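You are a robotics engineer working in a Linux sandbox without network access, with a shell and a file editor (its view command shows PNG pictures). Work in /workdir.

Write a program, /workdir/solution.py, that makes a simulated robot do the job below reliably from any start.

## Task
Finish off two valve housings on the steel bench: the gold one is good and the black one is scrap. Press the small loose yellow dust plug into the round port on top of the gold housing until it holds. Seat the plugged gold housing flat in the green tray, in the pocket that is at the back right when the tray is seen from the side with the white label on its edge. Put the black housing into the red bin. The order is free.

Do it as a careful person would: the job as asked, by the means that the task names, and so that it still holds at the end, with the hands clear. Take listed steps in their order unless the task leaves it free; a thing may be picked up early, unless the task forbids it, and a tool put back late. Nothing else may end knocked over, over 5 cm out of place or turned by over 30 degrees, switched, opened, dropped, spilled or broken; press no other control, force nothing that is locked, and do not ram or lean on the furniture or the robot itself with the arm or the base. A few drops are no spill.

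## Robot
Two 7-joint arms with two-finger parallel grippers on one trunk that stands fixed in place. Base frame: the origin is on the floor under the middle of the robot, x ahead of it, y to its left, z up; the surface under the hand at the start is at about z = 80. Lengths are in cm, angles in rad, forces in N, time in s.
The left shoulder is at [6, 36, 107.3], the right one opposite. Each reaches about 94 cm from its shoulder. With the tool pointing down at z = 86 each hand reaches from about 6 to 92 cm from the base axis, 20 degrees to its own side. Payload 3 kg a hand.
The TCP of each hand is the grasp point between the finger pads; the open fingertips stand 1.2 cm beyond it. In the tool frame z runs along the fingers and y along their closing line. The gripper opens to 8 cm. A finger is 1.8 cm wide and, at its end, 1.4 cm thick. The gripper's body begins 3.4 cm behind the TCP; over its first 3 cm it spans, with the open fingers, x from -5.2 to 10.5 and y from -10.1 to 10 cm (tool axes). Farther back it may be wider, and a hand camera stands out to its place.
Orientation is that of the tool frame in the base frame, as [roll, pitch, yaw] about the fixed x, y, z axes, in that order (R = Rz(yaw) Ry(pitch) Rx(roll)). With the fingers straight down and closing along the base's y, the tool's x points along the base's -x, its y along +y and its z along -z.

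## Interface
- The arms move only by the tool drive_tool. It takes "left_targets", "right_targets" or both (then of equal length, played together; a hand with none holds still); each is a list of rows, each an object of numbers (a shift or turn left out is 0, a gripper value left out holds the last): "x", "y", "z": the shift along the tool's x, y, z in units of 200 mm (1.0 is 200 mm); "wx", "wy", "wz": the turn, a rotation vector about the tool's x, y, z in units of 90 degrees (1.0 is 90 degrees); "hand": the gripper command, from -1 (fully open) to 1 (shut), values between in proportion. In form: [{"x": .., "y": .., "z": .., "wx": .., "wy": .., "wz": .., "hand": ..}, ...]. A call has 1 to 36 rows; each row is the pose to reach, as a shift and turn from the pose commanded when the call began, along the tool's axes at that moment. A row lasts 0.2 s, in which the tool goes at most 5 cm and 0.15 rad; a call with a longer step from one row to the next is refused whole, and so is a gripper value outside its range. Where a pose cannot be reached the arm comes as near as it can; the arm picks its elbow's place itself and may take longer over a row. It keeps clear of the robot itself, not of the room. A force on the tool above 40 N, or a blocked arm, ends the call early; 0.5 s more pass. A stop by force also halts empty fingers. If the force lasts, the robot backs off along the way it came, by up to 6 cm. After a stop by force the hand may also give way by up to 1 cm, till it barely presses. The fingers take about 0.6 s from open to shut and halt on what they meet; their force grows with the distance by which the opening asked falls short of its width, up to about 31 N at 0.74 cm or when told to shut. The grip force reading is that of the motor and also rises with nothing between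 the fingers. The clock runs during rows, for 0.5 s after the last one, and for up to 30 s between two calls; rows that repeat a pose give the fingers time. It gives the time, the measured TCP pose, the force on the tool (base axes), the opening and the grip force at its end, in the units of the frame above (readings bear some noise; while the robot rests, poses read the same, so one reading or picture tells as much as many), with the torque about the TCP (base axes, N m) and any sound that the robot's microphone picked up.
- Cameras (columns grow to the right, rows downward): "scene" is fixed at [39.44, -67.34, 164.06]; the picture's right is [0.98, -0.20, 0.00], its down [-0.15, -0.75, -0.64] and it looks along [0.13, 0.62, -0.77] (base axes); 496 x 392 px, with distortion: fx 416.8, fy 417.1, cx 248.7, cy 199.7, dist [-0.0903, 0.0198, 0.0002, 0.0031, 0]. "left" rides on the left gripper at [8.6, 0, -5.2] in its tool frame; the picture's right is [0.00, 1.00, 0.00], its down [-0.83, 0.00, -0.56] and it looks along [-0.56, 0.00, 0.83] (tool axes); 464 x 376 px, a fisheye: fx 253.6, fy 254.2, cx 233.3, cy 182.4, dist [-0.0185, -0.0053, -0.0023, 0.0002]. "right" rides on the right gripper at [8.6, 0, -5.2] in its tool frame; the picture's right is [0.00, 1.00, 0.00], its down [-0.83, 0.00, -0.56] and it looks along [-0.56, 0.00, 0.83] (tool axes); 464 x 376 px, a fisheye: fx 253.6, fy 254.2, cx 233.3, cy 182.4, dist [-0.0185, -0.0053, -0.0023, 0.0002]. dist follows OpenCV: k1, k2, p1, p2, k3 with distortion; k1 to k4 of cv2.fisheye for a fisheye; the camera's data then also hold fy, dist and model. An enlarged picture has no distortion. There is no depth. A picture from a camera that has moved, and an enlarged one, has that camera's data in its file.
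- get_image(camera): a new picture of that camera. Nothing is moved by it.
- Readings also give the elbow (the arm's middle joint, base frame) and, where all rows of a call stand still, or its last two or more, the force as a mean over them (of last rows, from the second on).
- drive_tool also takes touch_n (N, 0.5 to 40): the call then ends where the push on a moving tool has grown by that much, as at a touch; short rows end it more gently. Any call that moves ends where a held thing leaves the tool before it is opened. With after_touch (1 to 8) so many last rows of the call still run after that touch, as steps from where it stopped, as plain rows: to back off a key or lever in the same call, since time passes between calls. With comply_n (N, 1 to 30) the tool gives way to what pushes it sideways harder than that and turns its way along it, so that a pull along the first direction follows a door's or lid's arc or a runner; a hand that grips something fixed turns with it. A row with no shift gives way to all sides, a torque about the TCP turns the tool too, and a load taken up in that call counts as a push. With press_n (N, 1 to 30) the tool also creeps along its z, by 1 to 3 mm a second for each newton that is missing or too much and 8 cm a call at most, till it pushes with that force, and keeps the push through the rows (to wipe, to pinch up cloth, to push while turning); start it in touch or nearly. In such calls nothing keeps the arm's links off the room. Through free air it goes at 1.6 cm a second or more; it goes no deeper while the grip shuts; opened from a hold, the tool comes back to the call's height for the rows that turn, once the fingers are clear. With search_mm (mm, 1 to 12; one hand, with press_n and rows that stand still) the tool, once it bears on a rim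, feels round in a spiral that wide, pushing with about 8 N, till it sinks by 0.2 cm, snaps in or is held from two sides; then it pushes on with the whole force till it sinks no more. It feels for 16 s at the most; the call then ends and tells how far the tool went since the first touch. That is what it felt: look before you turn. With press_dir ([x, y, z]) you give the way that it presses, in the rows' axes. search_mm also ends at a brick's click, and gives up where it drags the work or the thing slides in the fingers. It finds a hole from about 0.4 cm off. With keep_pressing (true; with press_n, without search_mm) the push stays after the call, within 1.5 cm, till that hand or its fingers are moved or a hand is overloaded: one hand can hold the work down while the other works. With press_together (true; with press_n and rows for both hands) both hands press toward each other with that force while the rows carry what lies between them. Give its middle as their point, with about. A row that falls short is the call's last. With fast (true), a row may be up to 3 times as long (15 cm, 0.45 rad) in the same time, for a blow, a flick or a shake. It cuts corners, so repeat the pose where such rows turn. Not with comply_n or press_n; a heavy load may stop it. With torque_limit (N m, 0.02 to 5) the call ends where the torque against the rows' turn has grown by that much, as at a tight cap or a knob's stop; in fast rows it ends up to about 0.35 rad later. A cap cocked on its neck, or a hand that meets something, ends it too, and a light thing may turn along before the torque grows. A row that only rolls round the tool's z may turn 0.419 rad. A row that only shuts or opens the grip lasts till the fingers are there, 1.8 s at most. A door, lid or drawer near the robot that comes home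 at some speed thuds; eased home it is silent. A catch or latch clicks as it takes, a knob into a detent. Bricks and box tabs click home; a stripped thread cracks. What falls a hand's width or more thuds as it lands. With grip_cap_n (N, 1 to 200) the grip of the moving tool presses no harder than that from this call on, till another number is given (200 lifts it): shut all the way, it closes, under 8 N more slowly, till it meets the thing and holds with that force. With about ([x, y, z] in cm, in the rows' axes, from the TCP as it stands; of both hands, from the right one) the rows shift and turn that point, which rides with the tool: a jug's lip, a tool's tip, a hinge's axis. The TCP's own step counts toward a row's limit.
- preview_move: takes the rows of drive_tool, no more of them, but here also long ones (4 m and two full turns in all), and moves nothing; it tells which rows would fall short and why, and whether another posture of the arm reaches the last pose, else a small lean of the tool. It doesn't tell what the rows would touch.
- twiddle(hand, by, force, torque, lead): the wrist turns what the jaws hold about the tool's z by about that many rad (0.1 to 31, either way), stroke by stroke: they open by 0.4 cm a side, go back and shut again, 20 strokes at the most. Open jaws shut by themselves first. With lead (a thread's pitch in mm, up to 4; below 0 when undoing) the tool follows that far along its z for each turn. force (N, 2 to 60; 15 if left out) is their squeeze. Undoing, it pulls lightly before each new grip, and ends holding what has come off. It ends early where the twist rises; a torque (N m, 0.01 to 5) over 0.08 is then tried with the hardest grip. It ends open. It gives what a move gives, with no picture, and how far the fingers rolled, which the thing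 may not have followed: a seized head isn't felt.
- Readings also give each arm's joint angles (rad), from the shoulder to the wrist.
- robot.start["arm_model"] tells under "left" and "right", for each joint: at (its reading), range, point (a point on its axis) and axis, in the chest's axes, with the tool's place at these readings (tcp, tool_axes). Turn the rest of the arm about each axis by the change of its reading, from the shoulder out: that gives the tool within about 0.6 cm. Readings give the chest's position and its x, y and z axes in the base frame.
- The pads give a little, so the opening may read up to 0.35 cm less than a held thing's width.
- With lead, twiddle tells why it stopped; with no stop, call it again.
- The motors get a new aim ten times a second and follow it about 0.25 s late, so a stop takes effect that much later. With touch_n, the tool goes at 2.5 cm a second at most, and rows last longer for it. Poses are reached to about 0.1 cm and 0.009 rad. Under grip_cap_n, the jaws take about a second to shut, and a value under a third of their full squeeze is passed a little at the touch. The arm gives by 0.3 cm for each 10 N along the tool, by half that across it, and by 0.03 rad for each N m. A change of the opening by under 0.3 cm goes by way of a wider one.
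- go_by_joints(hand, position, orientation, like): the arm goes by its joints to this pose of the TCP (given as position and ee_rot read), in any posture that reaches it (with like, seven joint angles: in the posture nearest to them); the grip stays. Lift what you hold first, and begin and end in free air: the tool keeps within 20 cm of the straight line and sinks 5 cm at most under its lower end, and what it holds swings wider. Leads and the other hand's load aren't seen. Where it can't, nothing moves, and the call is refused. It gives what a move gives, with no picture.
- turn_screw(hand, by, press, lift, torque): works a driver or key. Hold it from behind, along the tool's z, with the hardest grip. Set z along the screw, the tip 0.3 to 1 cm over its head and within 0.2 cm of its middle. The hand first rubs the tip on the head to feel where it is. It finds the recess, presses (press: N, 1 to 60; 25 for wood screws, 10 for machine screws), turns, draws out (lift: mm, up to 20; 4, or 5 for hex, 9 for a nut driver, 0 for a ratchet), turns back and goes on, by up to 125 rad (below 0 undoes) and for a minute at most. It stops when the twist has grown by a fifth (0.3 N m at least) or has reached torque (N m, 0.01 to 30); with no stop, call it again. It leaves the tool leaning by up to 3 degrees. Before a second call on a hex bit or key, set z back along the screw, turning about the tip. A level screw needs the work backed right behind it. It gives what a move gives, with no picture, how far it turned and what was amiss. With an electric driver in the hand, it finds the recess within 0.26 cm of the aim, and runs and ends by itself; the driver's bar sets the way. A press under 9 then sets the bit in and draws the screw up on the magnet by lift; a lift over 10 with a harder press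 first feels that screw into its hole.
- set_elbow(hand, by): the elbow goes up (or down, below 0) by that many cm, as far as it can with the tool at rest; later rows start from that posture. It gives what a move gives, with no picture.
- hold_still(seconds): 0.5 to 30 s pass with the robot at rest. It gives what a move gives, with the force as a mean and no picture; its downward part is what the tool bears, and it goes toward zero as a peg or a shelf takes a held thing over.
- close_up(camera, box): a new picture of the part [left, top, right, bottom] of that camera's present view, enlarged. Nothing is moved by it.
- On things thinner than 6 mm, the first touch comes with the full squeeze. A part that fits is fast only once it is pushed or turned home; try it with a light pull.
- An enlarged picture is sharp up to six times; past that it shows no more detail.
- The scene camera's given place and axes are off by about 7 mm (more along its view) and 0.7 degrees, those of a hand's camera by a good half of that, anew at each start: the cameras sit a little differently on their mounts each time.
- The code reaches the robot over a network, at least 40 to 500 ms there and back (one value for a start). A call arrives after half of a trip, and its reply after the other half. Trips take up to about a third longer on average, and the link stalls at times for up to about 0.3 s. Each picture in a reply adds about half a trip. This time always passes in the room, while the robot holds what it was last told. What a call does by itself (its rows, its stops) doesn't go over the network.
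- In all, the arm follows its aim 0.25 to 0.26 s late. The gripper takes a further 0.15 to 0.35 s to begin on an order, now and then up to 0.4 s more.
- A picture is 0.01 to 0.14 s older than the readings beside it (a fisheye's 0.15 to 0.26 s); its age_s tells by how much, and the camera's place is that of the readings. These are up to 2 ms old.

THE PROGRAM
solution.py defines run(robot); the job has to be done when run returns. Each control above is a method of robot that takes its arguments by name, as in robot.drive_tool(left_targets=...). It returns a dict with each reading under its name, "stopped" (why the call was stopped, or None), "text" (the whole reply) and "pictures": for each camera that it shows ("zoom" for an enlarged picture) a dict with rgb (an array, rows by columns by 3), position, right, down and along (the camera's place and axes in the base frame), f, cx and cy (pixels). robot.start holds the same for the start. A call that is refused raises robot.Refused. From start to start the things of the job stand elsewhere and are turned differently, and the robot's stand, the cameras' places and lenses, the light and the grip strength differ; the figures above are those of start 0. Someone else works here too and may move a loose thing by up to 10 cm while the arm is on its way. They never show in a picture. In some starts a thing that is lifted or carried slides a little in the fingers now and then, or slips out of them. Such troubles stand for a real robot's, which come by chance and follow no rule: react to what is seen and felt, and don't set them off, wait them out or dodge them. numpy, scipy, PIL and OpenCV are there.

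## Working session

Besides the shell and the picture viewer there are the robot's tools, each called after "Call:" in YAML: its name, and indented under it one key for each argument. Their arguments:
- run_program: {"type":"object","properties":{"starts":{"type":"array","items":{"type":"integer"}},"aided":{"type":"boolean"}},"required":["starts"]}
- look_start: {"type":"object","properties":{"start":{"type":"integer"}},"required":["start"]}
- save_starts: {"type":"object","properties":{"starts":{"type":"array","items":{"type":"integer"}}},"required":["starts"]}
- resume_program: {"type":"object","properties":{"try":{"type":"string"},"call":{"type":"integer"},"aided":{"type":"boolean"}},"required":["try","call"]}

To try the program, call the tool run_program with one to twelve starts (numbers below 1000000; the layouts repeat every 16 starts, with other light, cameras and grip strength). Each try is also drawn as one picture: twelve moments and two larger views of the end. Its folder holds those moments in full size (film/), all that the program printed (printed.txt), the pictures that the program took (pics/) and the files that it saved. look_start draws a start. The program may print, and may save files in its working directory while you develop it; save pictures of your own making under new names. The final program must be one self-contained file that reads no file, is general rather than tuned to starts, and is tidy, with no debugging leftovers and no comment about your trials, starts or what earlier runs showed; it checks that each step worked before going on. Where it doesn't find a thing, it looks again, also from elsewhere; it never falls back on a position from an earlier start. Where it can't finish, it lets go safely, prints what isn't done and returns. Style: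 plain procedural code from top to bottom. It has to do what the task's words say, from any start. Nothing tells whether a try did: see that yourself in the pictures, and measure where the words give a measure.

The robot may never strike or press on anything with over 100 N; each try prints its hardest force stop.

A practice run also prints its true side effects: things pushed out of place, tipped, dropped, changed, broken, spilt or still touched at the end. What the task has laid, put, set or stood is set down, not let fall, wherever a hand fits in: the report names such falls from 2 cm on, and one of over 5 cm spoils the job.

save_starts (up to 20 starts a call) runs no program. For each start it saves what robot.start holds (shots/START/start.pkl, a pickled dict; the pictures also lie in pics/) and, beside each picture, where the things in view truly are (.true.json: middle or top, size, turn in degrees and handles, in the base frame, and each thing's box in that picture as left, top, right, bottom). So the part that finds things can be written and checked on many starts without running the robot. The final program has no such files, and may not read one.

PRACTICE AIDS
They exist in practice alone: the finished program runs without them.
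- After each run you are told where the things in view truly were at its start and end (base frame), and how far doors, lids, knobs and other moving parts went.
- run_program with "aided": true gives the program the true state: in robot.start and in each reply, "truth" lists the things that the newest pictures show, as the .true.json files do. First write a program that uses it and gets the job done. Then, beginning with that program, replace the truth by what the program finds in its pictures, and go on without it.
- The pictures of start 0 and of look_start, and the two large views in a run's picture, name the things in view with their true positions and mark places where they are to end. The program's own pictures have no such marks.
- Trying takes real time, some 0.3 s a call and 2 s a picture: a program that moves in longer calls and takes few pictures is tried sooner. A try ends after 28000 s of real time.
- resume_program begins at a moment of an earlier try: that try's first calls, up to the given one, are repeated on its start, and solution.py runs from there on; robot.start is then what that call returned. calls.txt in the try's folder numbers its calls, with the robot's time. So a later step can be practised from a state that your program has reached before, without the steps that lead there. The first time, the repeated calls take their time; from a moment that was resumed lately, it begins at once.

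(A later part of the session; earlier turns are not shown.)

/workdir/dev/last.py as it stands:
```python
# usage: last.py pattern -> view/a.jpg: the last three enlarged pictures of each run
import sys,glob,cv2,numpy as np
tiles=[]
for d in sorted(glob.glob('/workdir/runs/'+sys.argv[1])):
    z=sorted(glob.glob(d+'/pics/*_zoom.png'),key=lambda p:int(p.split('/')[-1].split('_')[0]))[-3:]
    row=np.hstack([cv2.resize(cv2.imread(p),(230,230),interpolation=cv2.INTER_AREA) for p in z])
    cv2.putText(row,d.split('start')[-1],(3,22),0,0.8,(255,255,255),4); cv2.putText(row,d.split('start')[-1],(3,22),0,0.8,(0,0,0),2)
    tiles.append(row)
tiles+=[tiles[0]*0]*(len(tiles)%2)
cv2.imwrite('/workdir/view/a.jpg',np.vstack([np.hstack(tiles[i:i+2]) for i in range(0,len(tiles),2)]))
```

Call:
run_program:
  starts: [140,141,142,143,144,145,146,147]

```text
start 140: the program ran to its end; ended at 238 s after 133 calls; force stops 0; side effects: none; picture: runs/043_start140/film.png
truly, at the start (base frame, cm): valve housing middle [51.9, 6.3, 81.1], turned 108.0 degrees; green tray fourth pocket top [79.6, 5.2, 80.8], turned -92.0 degrees; valve housing middle [58.2, 1.7, 81.1], turned -67.0 degrees; reject bin top [59.4, -45.8, 80.4], turned 9.0 degrees; dust plug middle [54.0, 18.0, 81.0], turned -90.0 degrees; reject bin middle [59.4, -45.8, 86.2], turned 9.0 degrees; code reader middle [77.4, -19.9, 88.3], turned -160.0 degrees; valve housing middle [72.5, 27.2, 81.9], turned -88.0 degrees
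truly, at the end (base frame, cm): valve housing middle [79.7, 5.3, 81.9], turned 88.0 degrees; green tray fourth pocket top [79.6, 5.2, 80.8], turned -92.0 degrees; valve housing middle [59.2, -48.4, 81.5], turned -170.0 degrees; reject bin top [59.4, -45.8, 80.4], turned 9.0 degrees; reject bin middle [59.4, -45.8, 86.2], turned 9.0 degrees; cell lamp switch middle [74.5, 48.2, 86.7], turned to 90.0 degrees (shut 0.0, open 90.0); valve housing middle [72.3, 36.6, 81.9], turned -88.0 degrees; start button middle [74.5, 53.2, 86.2], slid to -0.0 (shut 0.0, open 0.4)
truly, parts that move: cell lamp switch turns from 0 (shut) to 90 (open) degrees: 90 at the start, 90 to 90 on the way, 90 at the end; start button slides from 0 (shut) to 4 (open) mm: -0 at the start, -0 to -0 on the way, -0 at the end; reset button slides from 0 (shut) to 4 (open) mm: -0 at the start, -0 to -0 on the way, -0 at the end; test button slides from 0 (shut) to 4 (open) mm: -0 at the start, -0 to -0 on the way, -0 at the end; gauge plunger slides from 0 (shut) to 29 (open) mm: -0 at the start, -0 to -0 on the way, -0 at the end; tools drawer slides from 0 (shut) to 400 (open) mm: 0 at the start, 0 to 0 on the way, 0 at the end; ultrasonic bath timer knob turns from 0 (shut) to 270 (open) degrees: 0 at the start, 0 to 0 on the way, 0 at the end; spray bottle trigger turns from 0 (shut) to 20 (open) degrees: -0 at the start, -0 to -0 on the way, -0 at the end
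The job is done.

start 141: the program ran to its end; ended at 273 s after 173 calls; force stops 0; side effects: none; picture: runs/043_start141/film.png
truly, at the start (base frame, cm): valve housing middle [69.9, 1.4, 81.1], turned 72.0 degrees; green tray fourth pocket top [84.6, 5.2, 80.8], turned -92.0 degrees; valve housing middle [63.4, -6.8, 81.1], turned 71.0 degrees; reject bin top [54.6, -25.7, 80.4], turned -174.0 degrees; reject bin middle [54.6, -25.7, 86.2], turned -174.0 degrees; dust plug middle [59.0, 18.0, 81.0], turned -90.0 degrees; valve housing middle [77.5, 27.2, 81.9], turned -89.0 degrees; cell lamp switch middle [79.5, 48.2, 86.7], turned to 90.0 degrees (shut 0.0, open 90.0); valve housing middle [77.3, 36.6, 81.9], turned -89.0 degrees; code reader middle [82.4, -19.9, 88.3], turned -160.0 degrees; part tray middle [81.0, 32.0, 80.8], turned -89.0 degrees; start button middle [79.5, 53.2, 86.2], slid to -0.0 (shut 0.0, open 0.4)
truly, at the end (base frame, cm): valve housing middle [84.7, 5.2, 81.9], turned 88.0 degrees; green tray fourth pocket top [84.7, 5.2, 80.8], turned -92.0 degrees; valve housing middle [53.5, -23.5, 81.5], turned 5.0 degrees; reject bin top [54.6, -25.7, 80.4], turned -174.0 degrees; reject bin middle [54.6, -25.7, 86.2], turned -174.0 degrees
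truly, parts that move: cell lamp switch turns from 0 (shut) to 90 (open) degrees: 90 at the start, 90 to 90 on the way, 90 at the end; start button slides from 0 (shut) to 4 (open) mm: -0 at the start, -0 to -0 on the way, -0 at the end; gauge plunger slides from 0 (shut) to 29 (open) mm: -0 at the start, -0 to -0 on the way, -0 at the end; test button slides from 0 (shut) to 4 (open) mm: -0 at the start, -0 to -0 on the way, -0 at the end; tools drawer slides from 0 (shut) to 400 (open) mm: 0 at the start, 0 to 0 on the way, 0 at the end; spares drawer slides from 0 (shut) to 400 (open) mm: 0 at the start, 0 to 0 on the way, 0 at the end; reset button slides from 0 (shut) to 4 (open) mm: -0 at the start, -0 to -0 on the way, -0 at the end
Could not seat the gold housing in the tray this time: the gold housing slipped out of the fingers
Could not seat the gold housing in the tray this time: the gold housing slipped out of the fingers
The job is done.

start 142: the program ran to its end; ended at 240 s after 132 calls; force stops 0; side effects: none; picture: runs/043_start142/film.png
truly, at the start (base frame, cm): valve housing middle [50.8, 4.3, 81.1], turned 19.0 degrees; green tray fourth pocket top [79.6, 10.2, 80.8], turned -92.0 degrees; valve housing middle [60.0, -2.7, 81.1], turned -159.0 degrees; reject bin top [52.4, -26.2, 80.4], turned -119.0 degrees; reject bin middle [52.4, -26.2, 86.2], turned -119.0 degrees; code reader middle [77.4, -14.9, 88.3], turned -160.0 degrees; route card middle [74.0, -32.0, 80.1], turned -87.0 degrees; dust plug middle [54.0, 23.0, 81.0], turned -90.0 degrees; rubber stamp middle [85.0, -29.0, 83.9], turned -86.0 degrees; ink pad middle [78.0, -47.0, 80.8], turned -93.0 degrees
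truly, at the end (base frame, cm): valve housing middle [79.6, 10.1, 81.9], turned 88.0 degrees; green tray fourth pocket top [79.6, 10.2, 80.8], turned -92.0 degrees; valve housing middle [49.5, -26.7, 81.5], turned -119.0 degrees; reject bin top [52.4, -26.2, 80.4], turned -119.0 degrees; reject bin middle [52.4, -26.2, 86.2], turned -119.0 degrees; cell lamp switch middle [74.5, 53.2, 86.7], turned to 90.0 degrees (shut 0.0, open 90.0); valve housing middle [72.3, 41.6, 81.9], turned -88.0 degrees; valve housing middle [72.5, 32.2, 81.9], turned -88.0 degrees; start button middle [74.5, 58.2, 86.2], slid to -0.0 (shut 0.0, open 0.4)
truly, parts that move: cell lamp switch turns from 0 (shut) to 90 (open) degrees: 90 at the start, 90 to 90 on the way, 90 at the end; gauge plunger slides from 0 (shut) to 29 (open) mm: -0 at the start, -0 to -0 on the way, -0 at the end; test button slides from 0 (shut) to 4 (open) mm: -0 at the start, -0 to -0 on the way, -0 at the end; tools drawer slides from 0 (shut) to 400 (open) mm: 0 at the start, 0 to 0 on the way, 0 at the end; start button slides from 0 (shut) to 4 (open) mm: -0 at the start, -0 to -0 on the way, -0 at the end; reset button slides from 0 (shut) to 4 (open) mm: -0 at the start, -0 to -0 on the way, -0 at the end; tester clamp turns from 0 (shut) to 100 (open) degrees: 100 at the start, 100 to 100 on the way, 100 at the end; parts scale tare button slides from 0 (shut) to 2 (open) mm: -0 at the start, -0 to -0 on the way, -0 at the end
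The job is done.

start 143: the program ran to its end; ended at 227 s after 150 calls; force stops 0; side effects: none; picture: runs/043_start143/film.png
truly, at the start (base frame, cm): valve housing middle [47.0, 1.1, 81.1], turned 14.0 degrees; green tray fourth pocket top [74.6, 5.2, 80.8], turned -92.0 degrees; valve housing middle [39.8, -9.2, 81.1], turned 109.0 degrees; reject bin top [48.3, -22.0, 80.4], turned 90.0 degrees; reject bin middle [48.3, -22.0, 86.2], turned 90.0 degrees; code reader middle [72.4, -19.9, 88.3], turned -160.0 degrees; dust plug middle [49.0, 18.0, 81.0], turned -90.0 degrees; valve housing middle [67.5, 27.2, 81.9], turned -89.0 degrees; dust plug middle [74.8, 15.9, 83.5], turned -92.0 degrees
truly, at the end (base frame, cm): valve housing middle [74.7, 5.2, 81.9], turned 88.0 degrees; green tray fourth pocket top [74.6, 5.2, 80.8], turned -92.0 degrees; valve housing middle [50.4, -25.5, 81.5], turned 90.0 degrees; reject bin top [48.3, -22.0, 80.4], turned 90.0 degrees; cell lamp switch middle [69.5, 48.2, 86.7], turned to 90.0 degrees (shut 0.0, open 90.0); reject bin middle [48.3, -22.0, 86.2], turned 90.0 degrees; start button middle [69.5, 53.2, 86.2], slid to -0.0 (shut 0.0, open 0.4); valve housing middle [67.3, 36.6, 81.9], turned -89.0 degrees; reset button middle [69.5, 57.8, 86.2], slid to -0.0 (shut 0.0, open 0.4); valve housing middle [67.5, 27.2, 81.9], turned -89.0 degrees; route card middle [69.0, -37.0, 80.1], turned -87.0 degrees; part tray middle [71.0, 32.0, 80.8], turned -89.0 degrees; ink pad middle [73.0, -52.0, 80.8], turned -93.0 degrees; shuttle switch middle [69.5, 63.2, 86.7], turned to 0.0 degrees (shut 0.0, open 90.0); code reader middle [72.4, -19.9, 88.3], turned -160.0 degrees
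truly, parts that move: cell lamp switch turns from 0 (shut) to 90 (open) degrees: 90 at the start, 90 to 90 on the way, 90 at the end; start button slides from 0 (shut) to 4 (open) mm: -0 at the start, -0 to -0 on the way, -0 at the end; reset button slides from 0 (shut) to 4 (open) mm: -0 at the start, -0 to -0 on the way, -0 at the end; shuttle switch turns from 0 (shut) to 90 (open) degrees: 0 at the start, 0 to 0 on the way, 0 at the end; test button slides from 0 (shut) to 4 (open) mm: -0 at the start, -0 to -0 on the way, -0 at the end; gauge plunger slides from 0 (shut) to 29 (open) mm: -0 at the start, -0 to -0 on the way, -0 at the end; tester clamp turns from 0 (shut) to 100 (open) degrees: 100 at the start, 100 to 100 on the way, 100 at the end
The job is done.

start 144: the program ran to its end; ended at 402 s after 223 calls; force stops 0; side effects: none; picture: runs/043_start144/film.png
truly, at the start (base frame, cm): valve housing middle [64.8, 8.2, 81.1], turned -96.0 degrees; green tray fourth pocket top [79.6, 5.2, 80.8], turned -92.0 degrees; valve housing middle [62.6, -5.6, 81.1], turned 95.0 degrees; reject bin top [56.1, -29.0, 80.4], turned -45.0 degrees; reject bin middle [56.1, -29.0, 86.2], turned -45.0 degrees; dust plug middle [54.0, 18.0, 81.0], turned -90.0 degrees; code reader middle [77.4, -19.9, 88.3], turned -160.0 degrees; valve housing middle [72.5, 27.2, 81.9], turned -88.0 degrees
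truly, at the end (base frame, cm): valve housing middle [79.5, 5.4, 81.9], turned -91.0 degrees; green tray fourth pocket top [79.6, 5.2, 80.8], turned -92.0 degrees; valve housing middle [51.7, -27.8, 81.5], turned 45.0 degrees; reject bin top [56.1, -29.0, 80.4], turned -45.0 degrees; reject bin middle [56.1, -29.0, 86.2], turned -45.0 degrees; cell lamp switch middle [74.5, 48.2, 86.7], turned to 90.0 degrees (shut 0.0, open 90.0); valve housing middle [72.3, 36.6, 81.9], turned -88.0 degrees; start button middle [74.5, 53.2, 86.2], slid to -0.0 (shut 0.0, open 0.4)
truly, parts that move: cell lamp switch turns from 0 (shut) to 90 (open) degrees: 90 at the start, 90 to 90 on the way, 90 at the end; start button slides from 0 (shut) to 4 (open) mm: -0 at the start, -0 to -0 on the way, -0 at the end; reset button slides from 0 (shut) to 4 (open) mm: -0 at the start, -0 to -0 on the way, -0 at the end; gauge plunger slides from 0 (shut) to 29 (open) mm: -0 at the start, -0 to -0 on the way, -0 at the end; test button slides from 0 (shut) to 4 (open) mm: -0 at the start, -0 to -0 on the way, -0 at the end; tools drawer slides from 0 (shut) to 400 (open) mm: 0 at the start, 0 to 0 on the way, 0 at the end; ultrasonic bath timer knob turns from 0 (shut) to 270 (open) degrees: 0 at the start, 0 to 0 on the way, 0 at the end; parts scale tare button slides from 0 (shut) to 2 (open) mm: -0 at the start, -0 to -0 on the way, -0 at the end
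Could not put the black housing into the bin this time: the black housing slipped out of the fingers
Could not put the black housing into the bin this time: the black housing is no longer where it was seen
Could not put the black housing into the bin this time: the black housing slipped out of the fingers
Could not put the black housing into the bin this time: the black housing slipped out of the fingers
The job is done.

start 145: the program ran to its end; ended at 329 s after 170 calls; force stops 0; side effects: none; picture: runs/043_start145/film.png
truly, at the start (base frame, cm): valve housing middle [63.3, 7.6, 81.1], turned 12.0 degrees; green tray fourth pocket top [79.6, 5.2, 80.8], turned -92.0 degrees; valve housing middle [52.0, 0.1, 81.1], turned 1.0 degrees; reject bin top [51.4, -34.2, 80.4], turned -160.0 degrees; code reader middle [77.4, -19.9, 88.3], turned -160.0 degrees; reject bin middle [51.4, -34.2, 86.2], turned -160.0 degrees; valve housing middle [72.5, 27.2, 81.9], turned -89.0 degrees; dust plug middle [79.8, 15.9, 83.5], turned -92.0 degrees; dust plug middle [54.0, 18.0, 81.0], turned -90.0 degrees; valve housing middle [79.7, 27.4, 81.9], turned -89.0 degrees; valve housing middle [80.0, 14.6, 81.9], turned -92.0 degrees; valve housing middle [72.3, 36.6, 81.9], turned -89.0 degrees; part tray middle [76.0, 32.0, 80.8], turned -89.0 degrees; part tray middle [76.2, 10.0, 80.8], turned -92.0 degrees; sponge middle [76.0, -9.0, 81.6]; route card middle [74.0, -37.0, 80.1], turned -87.0 degrees
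truly, at the end (base frame, cm): valve housing middle [79.6, 5.2, 81.9], turned 88.0 degrees; green tray fourth pocket top [79.6, 5.2, 80.8], turned -92.0 degrees; valve housing middle [46.4, -29.0, 81.5], turned 173.0 degrees; reject bin top [51.4, -34.2, 80.4], turned -160.0 degrees; reject bin middle [51.4, -34.2, 86.2], turned -160.0 degrees; cell lamp switch middle [74.5, 48.2, 86.7], turned to 90.0 degrees (shut 0.0, open 90.0); valve housing middle [72.3, 36.6, 81.9], turned -89.0 degrees; start button middle [74.5, 53.2, 86.2], slid to -0.0 (shut 0.0, open 0.4); reset button middle [74.5, 57.8, 86.2], slid to -0.0 (shut 0.0, open 0.4); valve housing middle [72.5, 27.2, 81.9], turned -89.0 degrees
truly, parts that move: cell lamp switch turns from 0 (shut) to 90 (open) degrees: 90 at the start, 90 to 90 on the way, 90 at the end; start button slides from 0 (shut) to 4 (open) mm: -0 at the start, -0 to -0 on the way, -0 at the end; reset button slides from 0 (shut) to 4 (open) mm: -0 at the start, -0 to -0 on the way, -0 at the end; tools drawer slides from 0 (shut) to 400 (open) mm: 0 at the start, 0 to 0 on the way, 0 at the end; test button slides from 0 (shut) to 4 (open) mm: -0 at the start, -0 to -0 on the way, -0 at the end; gauge plunger slides from 0 (shut) to 29 (open) mm: -0 at the start, -0 to -0 on the way, -0 at the end; tester clamp turns from 0 (shut) to 100 (open) degrees: 100 at the start, 100 to 100 on the way, 100 at the end
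Could not put the black housing into the bin this time: the black housing slipped out of the fingers
Could not put the black housing into the bin this time: the black housing slipped out of the fingers
Could not seat the gold housing in the tray this time: the gold housing slipped out of the fingers
The job is done.

start 146: the program ran to its end; ended at 196 s after 129 calls; force stops 0; side effects: none; picture: runs/043_start146/film.png
truly, at the start (base frame, cm): valve housing middle [51.1, -5.3, 81.1], turned -134.0 degrees; green tray fourth pocket top [79.6, 0.2, 80.8], turned -92.0 degrees; valve housing middle [58.2, -14.6, 81.1], turned -62.0 degrees; reject bin top [54.9, -44.3, 80.4], turned -18.0 degrees; dust plug middle [79.8, 10.9, 83.5], turned -92.0 degrees; valve housing middle [72.5, 22.2, 81.9], turned -89.0 degrees; dust plug middle [54.0, 13.0, 81.0], turned -90.0 degrees; valve housing middle [80.0, 9.6, 81.9], turned -92.0 degrees; valve housing middle [79.7, 22.4, 81.9], turned -89.0 degrees; part tray middle [76.2, 5.0, 80.8], turned -92.0 degrees; part tray middle [76.0, 27.0, 80.8], turned -89.0 degrees; valve housing middle [72.3, 31.6, 81.9], turned -89.0 degrees; cell lamp switch middle [74.5, 43.2, 86.7], turned to 90.0 degrees (shut 0.0, open 90.0); reject bin middle [54.9, -44.3, 86.2], turned -18.0 degrees; code reader middle [77.4, -24.9, 88.3], turned -160.0 degrees; sponge middle [76.0, -14.0, 81.6]
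truly, at the end (base frame, cm): valve housing middle [79.7, 0.2, 81.9], turned -92.0 degrees; green tray fourth pocket top [79.6, 0.2, 80.8], turned -92.0 degrees; valve housing middle [53.2, -46.3, 81.5], turned -18.0 degrees; reject bin top [54.9, -44.3, 80.4], turned -18.0 degrees; reject bin middle [54.9, -44.3, 86.2], turned -18.0 degrees; cell lamp switch middle [74.5, 43.2, 86.7], turned to 90.0 degrees (shut 0.0, open 90.0); start button middle [74.5, 48.2, 86.2], slid to -0.0 (shut 0.0, open 0.4); reset button middle [74.5, 52.8, 86.2], slid to -0.0 (shut 0.0, open 0.4); valve housing middle [72.3, 31.6, 81.9], turned -89.0 degrees; shuttle switch middle [74.5, 58.2, 86.7], turned to 0.0 degrees (shut 0.0, open 90.0)
truly, parts that move: cell lamp switch turns from 0 (shut) to 90 (open) degrees: 90 at the start, 90 to 90 on the way, 90 at the end; start button slides from 0 (shut) to 4 (open) mm: -0 at the start, -0 to -0 on the way, -0 at the end; reset button slides from 0 (shut) to 4 (open) mm: -0 at the start, -0 to -0 on the way, -0 at the end; shuttle switch turns from 0 (shut) to 90 (open) degrees: 0 at the start, 0 to 0 on the way, 0 at the end; gauge plunger slides from 0 (shut) to 29 (open) mm: -0 at the start, -0 to -0 on the way, -0 at the end; test button slides from 0 (shut) to 4 (open) mm: -0 at the start, -0 to -0 on the way, -0 at the end; tools drawer slides from 0 (shut) to 400 (open) mm: 0 at the start, 0 to 0 on the way, 0 at the end; spares drawer slides from 0 (shut) to 400 (open) mm: 0 at the start, 0 to 0 on the way, 0 at the end
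The job is done.

start 147: the program ran to its end; ended at 252 s after 159 calls; force stops 0; side effects: none; picture: runs/043_start147/film.png
truly, at the start (base frame, cm): valve housing middle [62.7, -7.0, 81.1], turned -19.0 degrees; green tray fourth pocket top [84.6, 0.2, 80.8], turned -92.0 degrees; valve housing middle [54.1, -11.5, 81.1], turned 70.0 degrees; reject bin top [58.8, -40.9, 80.4], turned -8.0 degrees; dust plug middle [59.0, 13.0, 81.0], turned -90.0 degrees; reject bin middle [58.8, -40.9, 86.2], turned -8.0 degrees; valve housing middle [77.5, 22.2, 81.9], turned -88.0 degrees; code reader middle [82.4, -24.9, 88.3], turned -160.0 degrees
truly, at the end (base frame, cm): valve housing middle [84.4, 0.4, 81.9], turned -92.0 degrees; green tray fourth pocket top [84.6, 0.2, 80.8], turned -92.0 degrees; valve housing middle [57.6, -43.2, 81.5], turned -7.0 degrees; reject bin top [58.8, -40.9, 80.4], turned -8.0 degrees; reject bin middle [58.8, -40.9, 86.2], turned -8.0 degrees; cell lamp switch middle [79.5, 43.2, 86.7], turned to 90.0 degrees (shut 0.0, open 90.0)
truly, parts that move: cell lamp switch turns from 0 (shut) to 90 (open) degrees: 90 at the start, 90 to 90 on the way, 90 at the end; tools drawer slides from 0 (shut) to 400 (open) mm: 0 at the start, 0 to 0 on the way, 0 at the end; spares drawer slides from 0 (shut) to 400 (open) mm: 0 at the start, 0 to 0 on the way, 0 at the end; spray bottle trigger turns from 0 (shut) to 20 (open) degrees: -0 at the start, -0 to -0 on the way, -0 at the end; ultrasonic bath timer knob turns from 0 (shut) to 270 (open) degrees: 0 at the start, 0 to 0 on the way, 0 at the end; test button slides from 0 (shut) to 4 (open) mm: -0 at the start, -0 to -0 on the way, -0 at the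 end; start button slides from 0 (shut) to 4 (open) mm: -0 at the start, -0 to -0 on the way, -0 at the end; reset button slides from 0 (shut) to 4 (open) mm: -0 at the start, -0 to -0 on the way, -0 at the end
Could not seat the gold housing in the tray this time: the gold housing slipped out of the fingers
The job is done.
```

```bash
cd /workdir; python3 dev/last.py '043_*'
```

```text
(no output)
```

View /workdir/view/a.jpg

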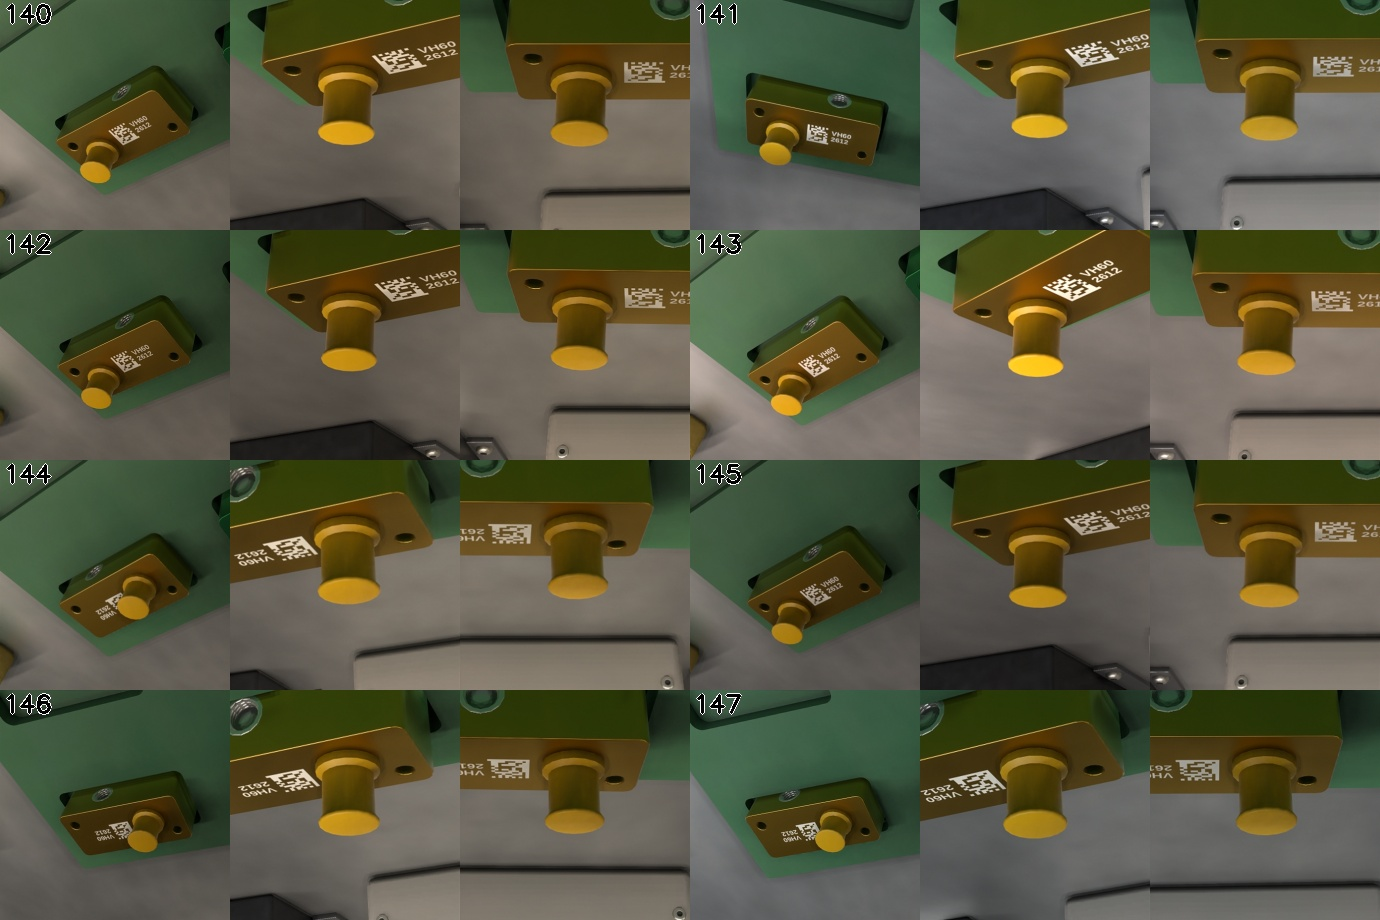

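Call:
run_program:
  starts: [148,149,150,151,152,153,154,155]

```text
start 148: the program ran to its end; ended at 219 s after 131 calls; force stops 0; side effects: none; picture: runs/044_start148/film.png
truly, at the start (base frame, cm): valve housing middle [55.0, 6.3, 81.1], turned -44.0 degrees; green tray fourth pocket top [74.6, 5.2, 80.8], turned -92.0 degrees; valve housing middle [39.4, -0.1, 81.1], turned -75.0 degrees; reject bin top [54.2, -39.5, 80.4], turned -9.0 degrees; reject bin middle [54.2, -39.5, 86.2], turned -9.0 degrees; code reader middle [72.4, -19.9, 88.3], turned -160.0 degrees; route card middle [69.0, -37.0, 80.1], turned -87.0 degrees; dust plug middle [49.0, 18.0, 81.0], turned -90.0 degrees; valve housing middle [67.5, 27.2, 81.9], turned -88.0 degrees; rubber stamp middle [80.0, -34.0, 83.9], turned -86.0 degrees; sponge middle [71.0, -9.0, 81.6]; dust plug middle [74.8, 15.9, 83.5], turned -92.0 degrees
truly, at the end (base frame, cm): valve housing middle [74.9, 5.5, 81.9], turned -92.0 degrees; green tray fourth pocket top [74.7, 5.2, 80.8], turned -92.0 degrees; valve housing middle [52.9, -41.8, 81.5], turned 171.0 degrees; reject bin top [54.2, -39.5, 80.4], turned -9.0 degrees; reject bin middle [54.2, -39.5, 86.2], turned -9.0 degrees; cell lamp switch middle [69.5, 48.2, 86.7], turned to 90.0 degrees (shut 0.0, open 90.0); start button middle [69.5, 53.2, 86.2], slid to -0.0 (shut 0.0, open 0.4); valve housing middle [67.3, 36.6, 81.9], turned -88.0 degrees; reset button middle [69.5, 57.8, 86.2], slid to -0.0 (shut 0.0, open 0.4); valve housing middle [67.5, 27.2, 81.9], turned -88.0 degrees; route card middle [69.0, -37.0, 80.1], turned -87.0 degrees; part tray middle [71.0, 32.0, 80.8], turned -88.0 degrees; shuttle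 switch middle [69.5, 63.2, 86.7], turned to 0.0 degrees (shut 0.0, open 90.0); ink pad middle [73.0, -52.0, 80.8], turned -93.0 degrees; code reader middle [72.4, -19.9, 88.3], turned -160.0 degrees
truly, parts that move: cell lamp switch turns from 0 (shut) to 90 (open) degrees: 90 at the start, 90 to 90 on the way, 90 at the end; start button slides from 0 (shut) to 4 (open) mm: -0 at the start, -0 to -0 on the way, -0 at the end; reset button slides from 0 (shut) to 4 (open) mm: -0 at the start, -0 to -0 on the way, -0 at the end; shuttle switch turns from 0 (shut) to 90 (open) degrees: 0 at the start, 0 to 0 on the way, 0 at the end; ultrasonic bath timer knob turns from 0 (shut) to 270 (open) degrees: 0 at the start, 0 to 0 on the way, 0 at the end; test button slides from 0 (shut) to 4 (open) mm: -0 at the start, -0 to -0 on the way, -0 at the end; gauge plunger slides from 0 (shut) to 29 (open) mm: -0 at the start, -0 to -0 on the way, -0 at the end; tester clamp turns from 0 (shut) to 100 (open) degrees: 100 at the start, 100 to 100 on the way, 100 at the end
Could not seat the gold housing in the tray this time: the gold housing slipped out of the fingers
The job is done.

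start 149: the program ran to its end; ended at 359 s after 199 calls; force stops 0; side effects: none; picture: runs/044_start149/film.png
truly, at the start (base frame, cm): valve housing middle [61.6, 7.9, 81.1], turned 170.0 degrees; green tray fourth pocket top [84.6, 5.2, 80.8], turned -92.0 degrees; valve housing middle [49.6, 0.8, 81.1], turned 129.0 degrees; reject bin top [56.9, -28.3, 80.4], turned -164.0 degrees; reject bin middle [56.9, -28.3, 86.2], turned -164.0 degrees; dust plug middle [59.0, 18.0, 81.0], turned -90.0 degrees; valve housing middle [77.5, 27.2, 81.9], turned -89.0 degrees; code reader middle [82.4, -19.9, 88.3], turned -160.0 degrees; dust plug middle [84.8, 15.9, 83.5], turned -92.0 degrees
truly, at the end (base frame, cm): valve housing middle [84.6, 5.2, 81.9], turned 88.0 degrees; green tray fourth pocket top [84.6, 5.2, 80.8], turned -92.0 degrees; valve housing middle [55.2, -26.4, 81.5], turned -164.0 degrees; reject bin top [56.9, -28.3, 80.4], turned -164.0 degrees; reject bin middle [56.9, -28.3, 86.2], turned -164.0 degrees
truly, parts that move: tools drawer slides from 0 (shut) to 400 (open) mm: 0 at the start, 0 to 0 on the way, 0 at the end; spares drawer slides from 0 (shut) to 400 (open) mm: 0 at the start, 0 to 0 on the way, 0 at the end; cell lamp switch turns from 0 (shut) to 90 (open) degrees: 90 at the start, 90 to 90 on the way, 90 at the end; test button slides from 0 (shut) to 4 (open) mm: -0 at the start, -0 to -0 on the way, -0 at the end; start button slides from 0 (shut) to 4 (open) mm: -0 at the start, -0 to -0 on the way, -0 at the end; reset button slides from 0 (shut) to 4 (open) mm: -0 at the start, -0 to -0 on the way, -0 at the end; parts scale tare button slides from 0 (shut) to 2 (open) mm: -0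 at the start, -0 to -0 on the way, -0 at the end
Could not put the black housing into the bin this time: the black housing slipped out of the fingers
Could not seat the gold housing in the tray this time: the gold housing slipped out of the fingers
The job is done.

start 150: the program ran to its end; ended at 215 s after 136 calls; force stops 0; side effects: none; picture: runs/044_start150/film.png
truly, at the start (base frame, cm): valve housing middle [59.5, 2.4, 81.1], turned 107.0 degrees; green tray fourth pocket top [74.6, 10.2, 80.8], turned -92.0 degrees; valve housing middle [39.8, -2.1, 81.1], turned 43.0 degrees; reject bin top [54.0, -23.3, 80.4], turned 2.0 degrees; reject bin middle [54.0, -23.3, 86.2], turned 2.0 degrees; code reader middle [72.4, -14.9, 88.3], turned -160.0 degrees; route card middle [69.0, -32.0, 80.1], turned -87.0 degrees; rubber stamp middle [80.0, -29.0, 83.9], turned -86.0 degrees; dust plug middle [49.0, 23.0, 81.0], turned -90.0 degrees; valve housing middle [67.5, 32.2, 81.9], turned -88.0 degrees; valve housing middle [67.3, 41.6, 81.9], turned -88.0 degrees; ink pad middle [73.0, -47.0, 80.8], turned -93.0 degrees; cell lamp switch middle [69.5, 53.2, 86.7], turned to 90.0 degrees (shut 0.0, open 90.0); dust plug middle [74.8, 20.9, 83.5], turned -92.0 degrees; part tray middle [71.0, 37.0, 80.8], turned -88.0 degrees; valve housing middle [74.7, 32.4, 81.9], turned -88.0 degrees
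truly, at the end (base frame, cm): valve housing middle [74.5, 10.3, 81.9], turned 88.0 degrees; green tray fourth pocket top [74.6, 10.2, 80.8], turned -92.0 degrees; valve housing middle [52.9, -25.7, 81.5], turned -178.0 degrees; reject bin top [54.0, -23.3, 80.4], turned 2.0 degrees; reject bin middle [54.0, -23.3, 86.2], turned 2.0 degrees; cell lamp switch middle [69.5, 53.2, 86.7], turned to 90.0 degrees (shut 0.0, open 90.0); valve housing middle [67.3, 41.6, 81.9], turned -88.0 degrees; valve housing middle [67.5, 32.2, 81.9], turned -88.0 degrees; start button middle [69.5, 58.2, 86.2], slid to -0.0 (shut 0.0, open 0.4); part tray middle [71.0, 37.0, 80.8], turned -88.0 degrees; ink pad middle [73.0, -47.0, 80.8], turned -93.0 degrees; reset button middle [69.5, 62.8, 86.2], slid to -0.0 (shut 0.0, open 0.4); route card middle [69.0, -32.0, 80.1], turned -87.0 degrees
truly, parts that move: cell lamp switch turns from 0 (shut) to 90 (open) degrees: 90 at the start, 90 to 90 on the way, 90 at the end; start button slides from 0 (shut) to 4 (open) mm: -0 at the start, -0 to -0 on the way, -0 at the end; reset button slides from 0 (shut) to 4 (open) mm: -0 at the start, -0 to -0 on the way, -0 at the end; ultrasonic bath timer knob turns from 0 (shut) to 270 (open) degrees: 0 at the start, 0 to 0 on the way, 0 at the end; test button slides from 0 (shut) to 4 (open) mm: -0 at the start, -0 to -0 on the way, -0 at the end; gauge plunger slides from 0 (shut) to 29 (open) mm: -0 at the start, -0 to -0 on the way, -0 at the end; tester clamp turns from 0 (shut) to 100 (open) degrees: 100 at the start, 100 to 100 on the way, 100 at the end; parts scale tare button slides from 0 (shut) to 2 (open) mm: -0 at the start, -0 to -0 on the way, -0 at the end
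The job is done.

start 151: the program ran to its end; ended at 211 s after 133 calls; force stops 0; side effects: none; picture: runs/044_start151/film.png
truly, at the start (base frame, cm): valve housing middle [46.6, 4.4, 81.1], turned -28.0 degrees; green tray fourth pocket top [79.6, 10.2, 80.8], turned -92.0 degrees; valve housing middle [58.4, -1.5, 81.1], turned 53.0 degrees; reject bin top [51.4, -35.9, 80.4], turned 113.0 degrees; code reader middle [77.4, -14.9, 88.3], turned -160.0 degrees; dust plug middle [54.0, 23.0, 81.0], turned -90.0 degrees; valve housing middle [72.5, 32.2, 81.9], turned -89.0 degrees; dust plug middle [79.8, 20.9, 83.5], turned -92.0 degrees; valve housing middle [72.3, 41.6, 81.9], turned -89.0 degrees; valve housing middle [79.7, 32.4, 81.9], turned -89.0 degrees; part tray middle [76.0, 37.0, 80.8], turned -89.0 degrees; valve housing middle [80.0, 19.6, 81.9], turned -92.0 degrees; part tray middle [76.2, 15.0, 80.8], turned -92.0 degrees; cell lamp switch middle [74.5, 53.2, 86.7], turned to 90.0 degrees (shut 0.0, open 90.0); reject bin middle [51.4, -35.9, 86.2], turned 113.0 degrees
truly, at the end (base frame, cm): valve housing middle [79.6, 10.1, 81.9], turned -92.0 degrees; green tray fourth pocket top [79.6, 10.2, 80.8], turned -92.0 degrees; valve housing middle [53.1, -34.0, 81.5], turned -67.0 degrees; reject bin top [51.4, -35.9, 80.4], turned 113.0 degrees; reject bin middle [51.4, -35.9, 86.2], turned 113.0 degrees; cell lamp switch middle [74.5, 53.2, 86.7], turned to 90.0 degrees (shut 0.0, open 90.0); valve housing middle [72.3, 41.6, 81.9], turned -89.0 degrees; valve housing middle [72.5, 32.2, 81.9], turned -89.0 degrees
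truly, parts that move: cell lamp switch turns from 0 (shut) to 90 (open) degrees: 90 at the start, 90 to 90 on the way, 90 at the end; gauge plunger slides from 0 (shut) to 29 (open) mm: -0 at the start, -0 to -0 on the way, -0 at the end; test button slides from 0 (shut) to 4 (open) mm: -0 at the start, -0 to -0 on the way, -0 at the end; tools drawer slides from 0 (shut) to 400 (open) mm: 0 at the start, 0 to 0 on the way, 0 at the end; spares drawer slides from 0 (shut) to 400 (open) mm: 0 at the start, 0 to 0 on the way, 0 at the end; spray bottle trigger turns from 0 (shut) to 20 (open) degrees: -0 at the start, -0 to -0 on the way, -0 at the end; start button slides from 0 (shut) to 4 (open) mm: -0 at the start, -0 to -0 on the way, -0 at the end; reset button slides from 0 (shut) to 4 (open) mm: -0 at the start, -0 to -0 on the way, -0 at the end
The job is done.

start 152: the program ran to its end; ended at 248 s after 140 calls; force stops 0; side effects: none; picture: runs/044_start152/film.png
truly, at the start (base frame, cm): valve housing middle [43.6, 5.7, 81.1], turned -178.0 degrees; green tray fourth pocket top [74.6, 5.2, 80.8], turned -92.0 degrees; valve housing middle [56.5, -9.0, 81.1], turned 2.0 degrees; reject bin top [54.6, -40.8, 80.4], turned 1.0 degrees; code reader middle [72.4, -19.9, 88.3], turned -160.0 degrees; reject bin middle [54.6, -40.8, 86.2], turned 1.0 degrees; dust plug middle [49.0, 18.0, 81.0], turned -90.0 degrees
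truly, at the end (base frame, cm): valve housing middle [74.6, 5.2, 81.9], turned 88.0 degrees; green tray fourth pocket top [74.6, 5.2, 80.8], turned -92.0 degrees; valve housing middle [53.8, -43.3, 81.5], turned 2.0 degrees; reject bin top [54.6, -40.8, 80.4], turned 1.0 degrees; reject bin middle [54.6, -40.8, 86.2], turned 1.0 degrees; cell lamp switch middle [69.5, 48.2, 86.7], turned to 90.0 degrees (shut 0.0, open 90.0); start button middle [69.5, 53.2, 86.2], slid to -0.0 (shut 0.0, open 0.4); valve housing middle [67.3, 36.6, 81.9], turned -89.0 degrees; reset button middle [69.5, 57.8, 86.2], slid to -0.0 (shut 0.0, open 0.4); valve housing middle [67.5, 27.2, 81.9], turned -89.0 degrees; route card middle [69.0, -37.0, 80.1], turned -87.0 degrees; ink pad middle [73.0, -52.0, 80.8], turned -93.0 degrees; part tray middle [71.0, 32.0, 80.8], turned -89.0 degrees; shuttle switch middle [69.5, 63.2, 86.7], turned to 0.0 degrees (shut 0.0, open 90.0); code reader middle [72.4, -19.9, 88.3], turned -160.0 degrees
truly, parts that move: cell lamp switch turns from 0 (shut) to 90 (open) degrees: 90 at the start, 90 to 90 on the way, 90 at the end; start button slides from 0 (shut) to 4 (open) mm: -0 at the start, -0 to -0 on the way, -0 at the end; reset button slides from 0 (shut) to 4 (open) mm: -0 at the start, -0 to -0 on the way, -0 at the end; gauge plunger slides from 0 (shut) to 29 (open) mm: -0 at the start, -0 to -0 on the way, -0 at the end; test button slides from 0 (shut) to 4 (open) mm: -0 at the start, -0 to -0 on the way, -0 at the end; tools drawer slides from 0 (shut) to 400 (open) mm: 0 at the start, 0 to 0 on the way, 0 at the end; ultrasonic bath timer knob turns from 0 (shut) to 270 (open) degrees: 0 at the start, 0 to 0 on the way, 0 at the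 end; spares drawer slides from 0 (shut) to 400 (open) mm: 0 at the start, 0 to 0 on the way, 0 at the end
The job is done.

start 153: the program ran to its end; ended at 253 s after 147 calls; force stops 0; side effects: none; picture: runs/044_start153/film.png
truly, at the start (base frame, cm): valve housing middle [52.4, -3.0, 81.1], turned 72.0 degrees; green tray fourth pocket top [79.6, 0.2, 80.8], turned -92.0 degrees; valve housing middle [60.8, -12.8, 81.1], turned 93.0 degrees; reject bin top [51.4, -31.9, 80.4], turned -63.0 degrees; code reader middle [77.4, -24.9, 88.3], turned -160.0 degrees; reject bin middle [51.4, -31.9, 86.2], turned -63.0 degrees; sponge middle [76.0, -14.0, 81.6]; route card middle [74.0, -42.0, 80.1], turned -87.0 degrees; dust plug middle [54.0, 13.0, 81.0], turned -90.0 degrees; rubber stamp middle [85.0, -39.0, 83.9], turned -86.0 degrees
truly, at the end (base frame, cm): valve housing middle [79.6, 0.0, 81.9], turned 89.0 degrees; green tray fourth pocket top [79.6, 0.2, 80.8], turned -92.0 degrees; valve housing middle [48.1, -31.7, 81.5], turned 102.0 degrees; reject bin top [51.4, -31.9, 80.4], turned -63.0 degrees; reject bin middle [51.4, -31.9, 86.2], turned -63.0 degrees; cell lamp switch middle [74.5, 43.2, 86.7], turned to 90.0 degrees (shut 0.0, open 90.0); start button middle [74.5, 48.2, 86.2], slid to -0.0 (shut 0.0, open 0.4); reset button middle [74.5, 52.8, 86.2], slid to -0.0 (shut 0.0, open 0.4); valve housing middle [72.3, 31.6, 81.9], turned -89.0 degrees; shuttle switch middle [74.5, 58.2, 86.7], turned to 0.0 degrees (shut 0.0, open 90.0)
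truly, parts that move: cell lamp switch turns from 0 (shut) to 90 (open) degrees: 90 at the start, 90 to 90 on the way, 90 at the end; start button slides from 0 (shut) to 4 (open) mm: -0 at the start, -0 to -0 on the way, -0 at the end; reset button slides from 0 (shut) to 4 (open) mm: -0 at the start, -0 to -0 on the way, -0 at the end; shuttle switch turns from 0 (shut) to 90 (open) degrees: 0 at the start, 0 to 0 on the way, 0 at the end; gauge plunger slides from 0 (shut) to 29 (open) mm: -0 at the start, -0 to -0 on the way, -0 at the end; test button slides from 0 (shut) to 4 (open) mm: -0 at the start, -0 to -0 on the way, -0 at the end; tools drawer slides from 0 (shut) to 400 (open) mm: 0 at the start, 0 to 0 on the way, 0 at the end; spares drawer slides from 0 (shut) to 400 (open) mm: 0 at the start, 0 to 0 on the way, 0 at the end
Could not put the black housing into the bin this time: the black housing is no longer where it was seen
The job is done.

start 154: the program ran to its end; ended at 296 s after 162 calls; force stops 0; side effects: none; picture: runs/044_start154/film.png
truly, at the start (base frame, cm): valve housing middle [43.8, 12.8, 81.1], turned 84.0 degrees; green tray fourth pocket top [79.6, 10.2, 80.8], turned -92.0 degrees; valve housing middle [45.6, 1.4, 81.1], turned 155.0 degrees; reject bin top [54.4, -20.5, 80.4], turned 75.0 degrees; reject bin middle [54.4, -20.5, 86.2], turned 75.0 degrees; code reader middle [77.4, -14.9, 88.3], turned -160.0 degrees; dust plug middle [54.0, 23.0, 81.0], turned -90.0 degrees; sponge middle [76.0, -4.0, 81.6]; route card middle [74.0, -32.0, 80.1], turned -87.0 degrees
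truly, at the end (base frame, cm): valve housing middle [79.6, 10.3, 81.9], turned 88.0 degrees; green tray fourth pocket top [79.6, 10.2, 80.8], turned -92.0 degrees; valve housing middle [56.4, -22.4, 81.5], turned -104.0 degrees; reject bin middle [54.4, -20.5, 86.2], turned 75.0 degrees; cell lamp switch middle [74.5, 53.2, 86.7], turned to 90.0 degrees (shut 0.0, open 90.0); valve housing middle [72.3, 41.6, 81.9], turned -89.0 degrees; valve housing middle [72.5, 32.2, 81.9], turned -89.0 degrees
truly, parts that move: cell lamp switch turns from 0 (shut) to 90 (open) degrees: 90 at the start, 90 to 90 on the way, 90 at the end; start button slides from 0 (shut) to 4 (open) mm: -0 at the start, -0 to -0 on the way, -0 at the end; tools drawer slides from 0 (shut) to 400 (open) mm: 0 at the start, 0 to 0 on the way, 0 at the end; ultrasonic bath timer knob turns from 0 (shut) to 270 (open) degrees: 0 at the start, 0 to 0 on the way, 0 at the end; spares drawer slides from 0 (shut) to 400 (open) mm: 0 at the start, 0 to 0 on the way, 0 at the end; reset button slides from 0 (shut) to 4 (open) mm: -0 at the start, -0 to -0 on the way, -0 at the end; test button slides from 0 (shut) to 4 (open) mm: -0 at the start, -0 to -0 on the way, -0 at the end; gauge plunger slides from 0 (shut) to 29 (open) mm: -0 at the start, -0 to -0 on the way, -0 at the end
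Could not seat the gold housing in the tray this time: the gold housing slipped out of the fingers
The job is done.

start 155: the program ran to its end; ended at 209 s after 132 calls; force stops 0; side effects: none; picture: runs/044_start155/film.png
truly, at the start (base frame, cm): valve housing middle [58.8, 11.6, 81.1], turned -164.0 degrees; green tray fourth pocket top [79.6, 10.2, 80.8], turned -92.0 degrees; valve housing middle [61.2, 0.9, 81.1], turned -70.0 degrees; reject bin top [52.7, -33.2, 80.4], turned 100.0 degrees; code reader middle [77.4, -14.9, 88.3], turned -160.0 degrees; dust plug middle [54.0, 23.0, 81.0], turned -90.0 degrees; reject bin middle [52.7, -33.2, 86.2], turned 100.0 degrees; sponge middle [76.0, -4.0, 81.6]
truly, at the end (base frame, cm): valve housing middle [79.5, 10.3, 81.9], turned 88.0 degrees; green tray fourth pocket top [79.6, 10.2, 80.8], turned -92.0 degrees; valve housing middle [54.9, -34.0, 81.5], turned -81.0 degrees; reject bin top [52.7, -33.2, 80.4], turned 100.0 degrees; reject bin middle [52.7, -33.2, 86.2], turned 100.0 degrees; cell lamp switch middle [74.5, 53.2, 86.7], turned to 90.0 degrees (shut 0.0, open 90.0); valve housing middle [72.3, 41.6, 81.9], turned -89.0 degrees; valve housing middle [72.5, 32.2, 81.9], turned -89.0 degrees
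truly, parts that move: cell lamp switch turns from 0 (shut) to 90 (open) degrees: 90 at the start, 90 to 90 on the way, 90 at the end; gauge plunger slides from 0 (shut) to 29 (open) mm: -0 at the start, -0 to -0 on the way, -0 at the end; test button slides from 0 (shut) to 4 (open) mm: -0 at the start, -0 to -0 on the way, -0 at the end; tools drawer slides from 0 (shut) to 400 (open) mm: 0 at the start, 0 to 0 on the way, 0 at the end; ultrasonic bath timer knob turns from 0 (shut) to 270 (open) degrees: 0 at the start, 0 to 0 on the way, 0 at the end; spares drawer slides from 0 (shut) to 400 (open) mm: 0 at the start, 0 to 0 on the way, 0 at the end; ultrasonic bath power button slides from 0 (shut) to 2 (open) mm: -0 at the start, -0 to -0 on the way, -0 at the end; start button slides from 0 (shut) to 4 (open) mm: -0 at the start, -0 to -0 on the way, -0 at the end
The job is done.
```

```bash
cd /workdir; python3 dev/last.py '044_*'; cp view/a.jpg view/b.jpg; tail -32 runs/044_start148/calls.txt | tr '\n' ';'; ls runs/044_start148/pics/*.png | tail -16 | sed 's/.*\///' | tr '\n' ' '
```

```text
100 158.8 s close_up;101 163.1 s drive_tool;102 163.3 s close_up;103 167.9 s drive_tool;104 169.6 s drive_tool;105 169.8 s close_up;106 171.3 s drive_tool;107 174.0 s drive_tool;108 174.1 s close_up;109 175.6 s drive_tool;110 177.1 s drive_tool;111 178.8 s drive_tool;112 180.3 s drive_tool;113 183.6 s drive_tool;114 183.8 s close_up;115 184.1 s close_up;116 185.8 s drive_tool;117 187.2 s drive_tool;118 188.7 s drive_tool;119 190.6 s drive_tool;120 194.8 s drive_tool;121 194.9 s get_image;122 195.3 s close_up;123 195.8 s get_image;124 196.1 s close_up;125 202.4 s drive_tool;126 202.6 s close_up;127 212.5 s drive_tool;128 212.7 s close_up;129 214.7 s drive_tool;130 214.9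 s close_up;131 218.8 s drive_tool;119_left.png 120_zoom.png 121_left.png 122_zoom.png 125_zoom.png 129_zoom.png 132_zoom.png 139_zoom.png 140_zoom.png 147_left.png 148_zoom.png 149_left.png 150_zoom.png 153_zoom.png 155_zoom.png 158_zoom.png 
```

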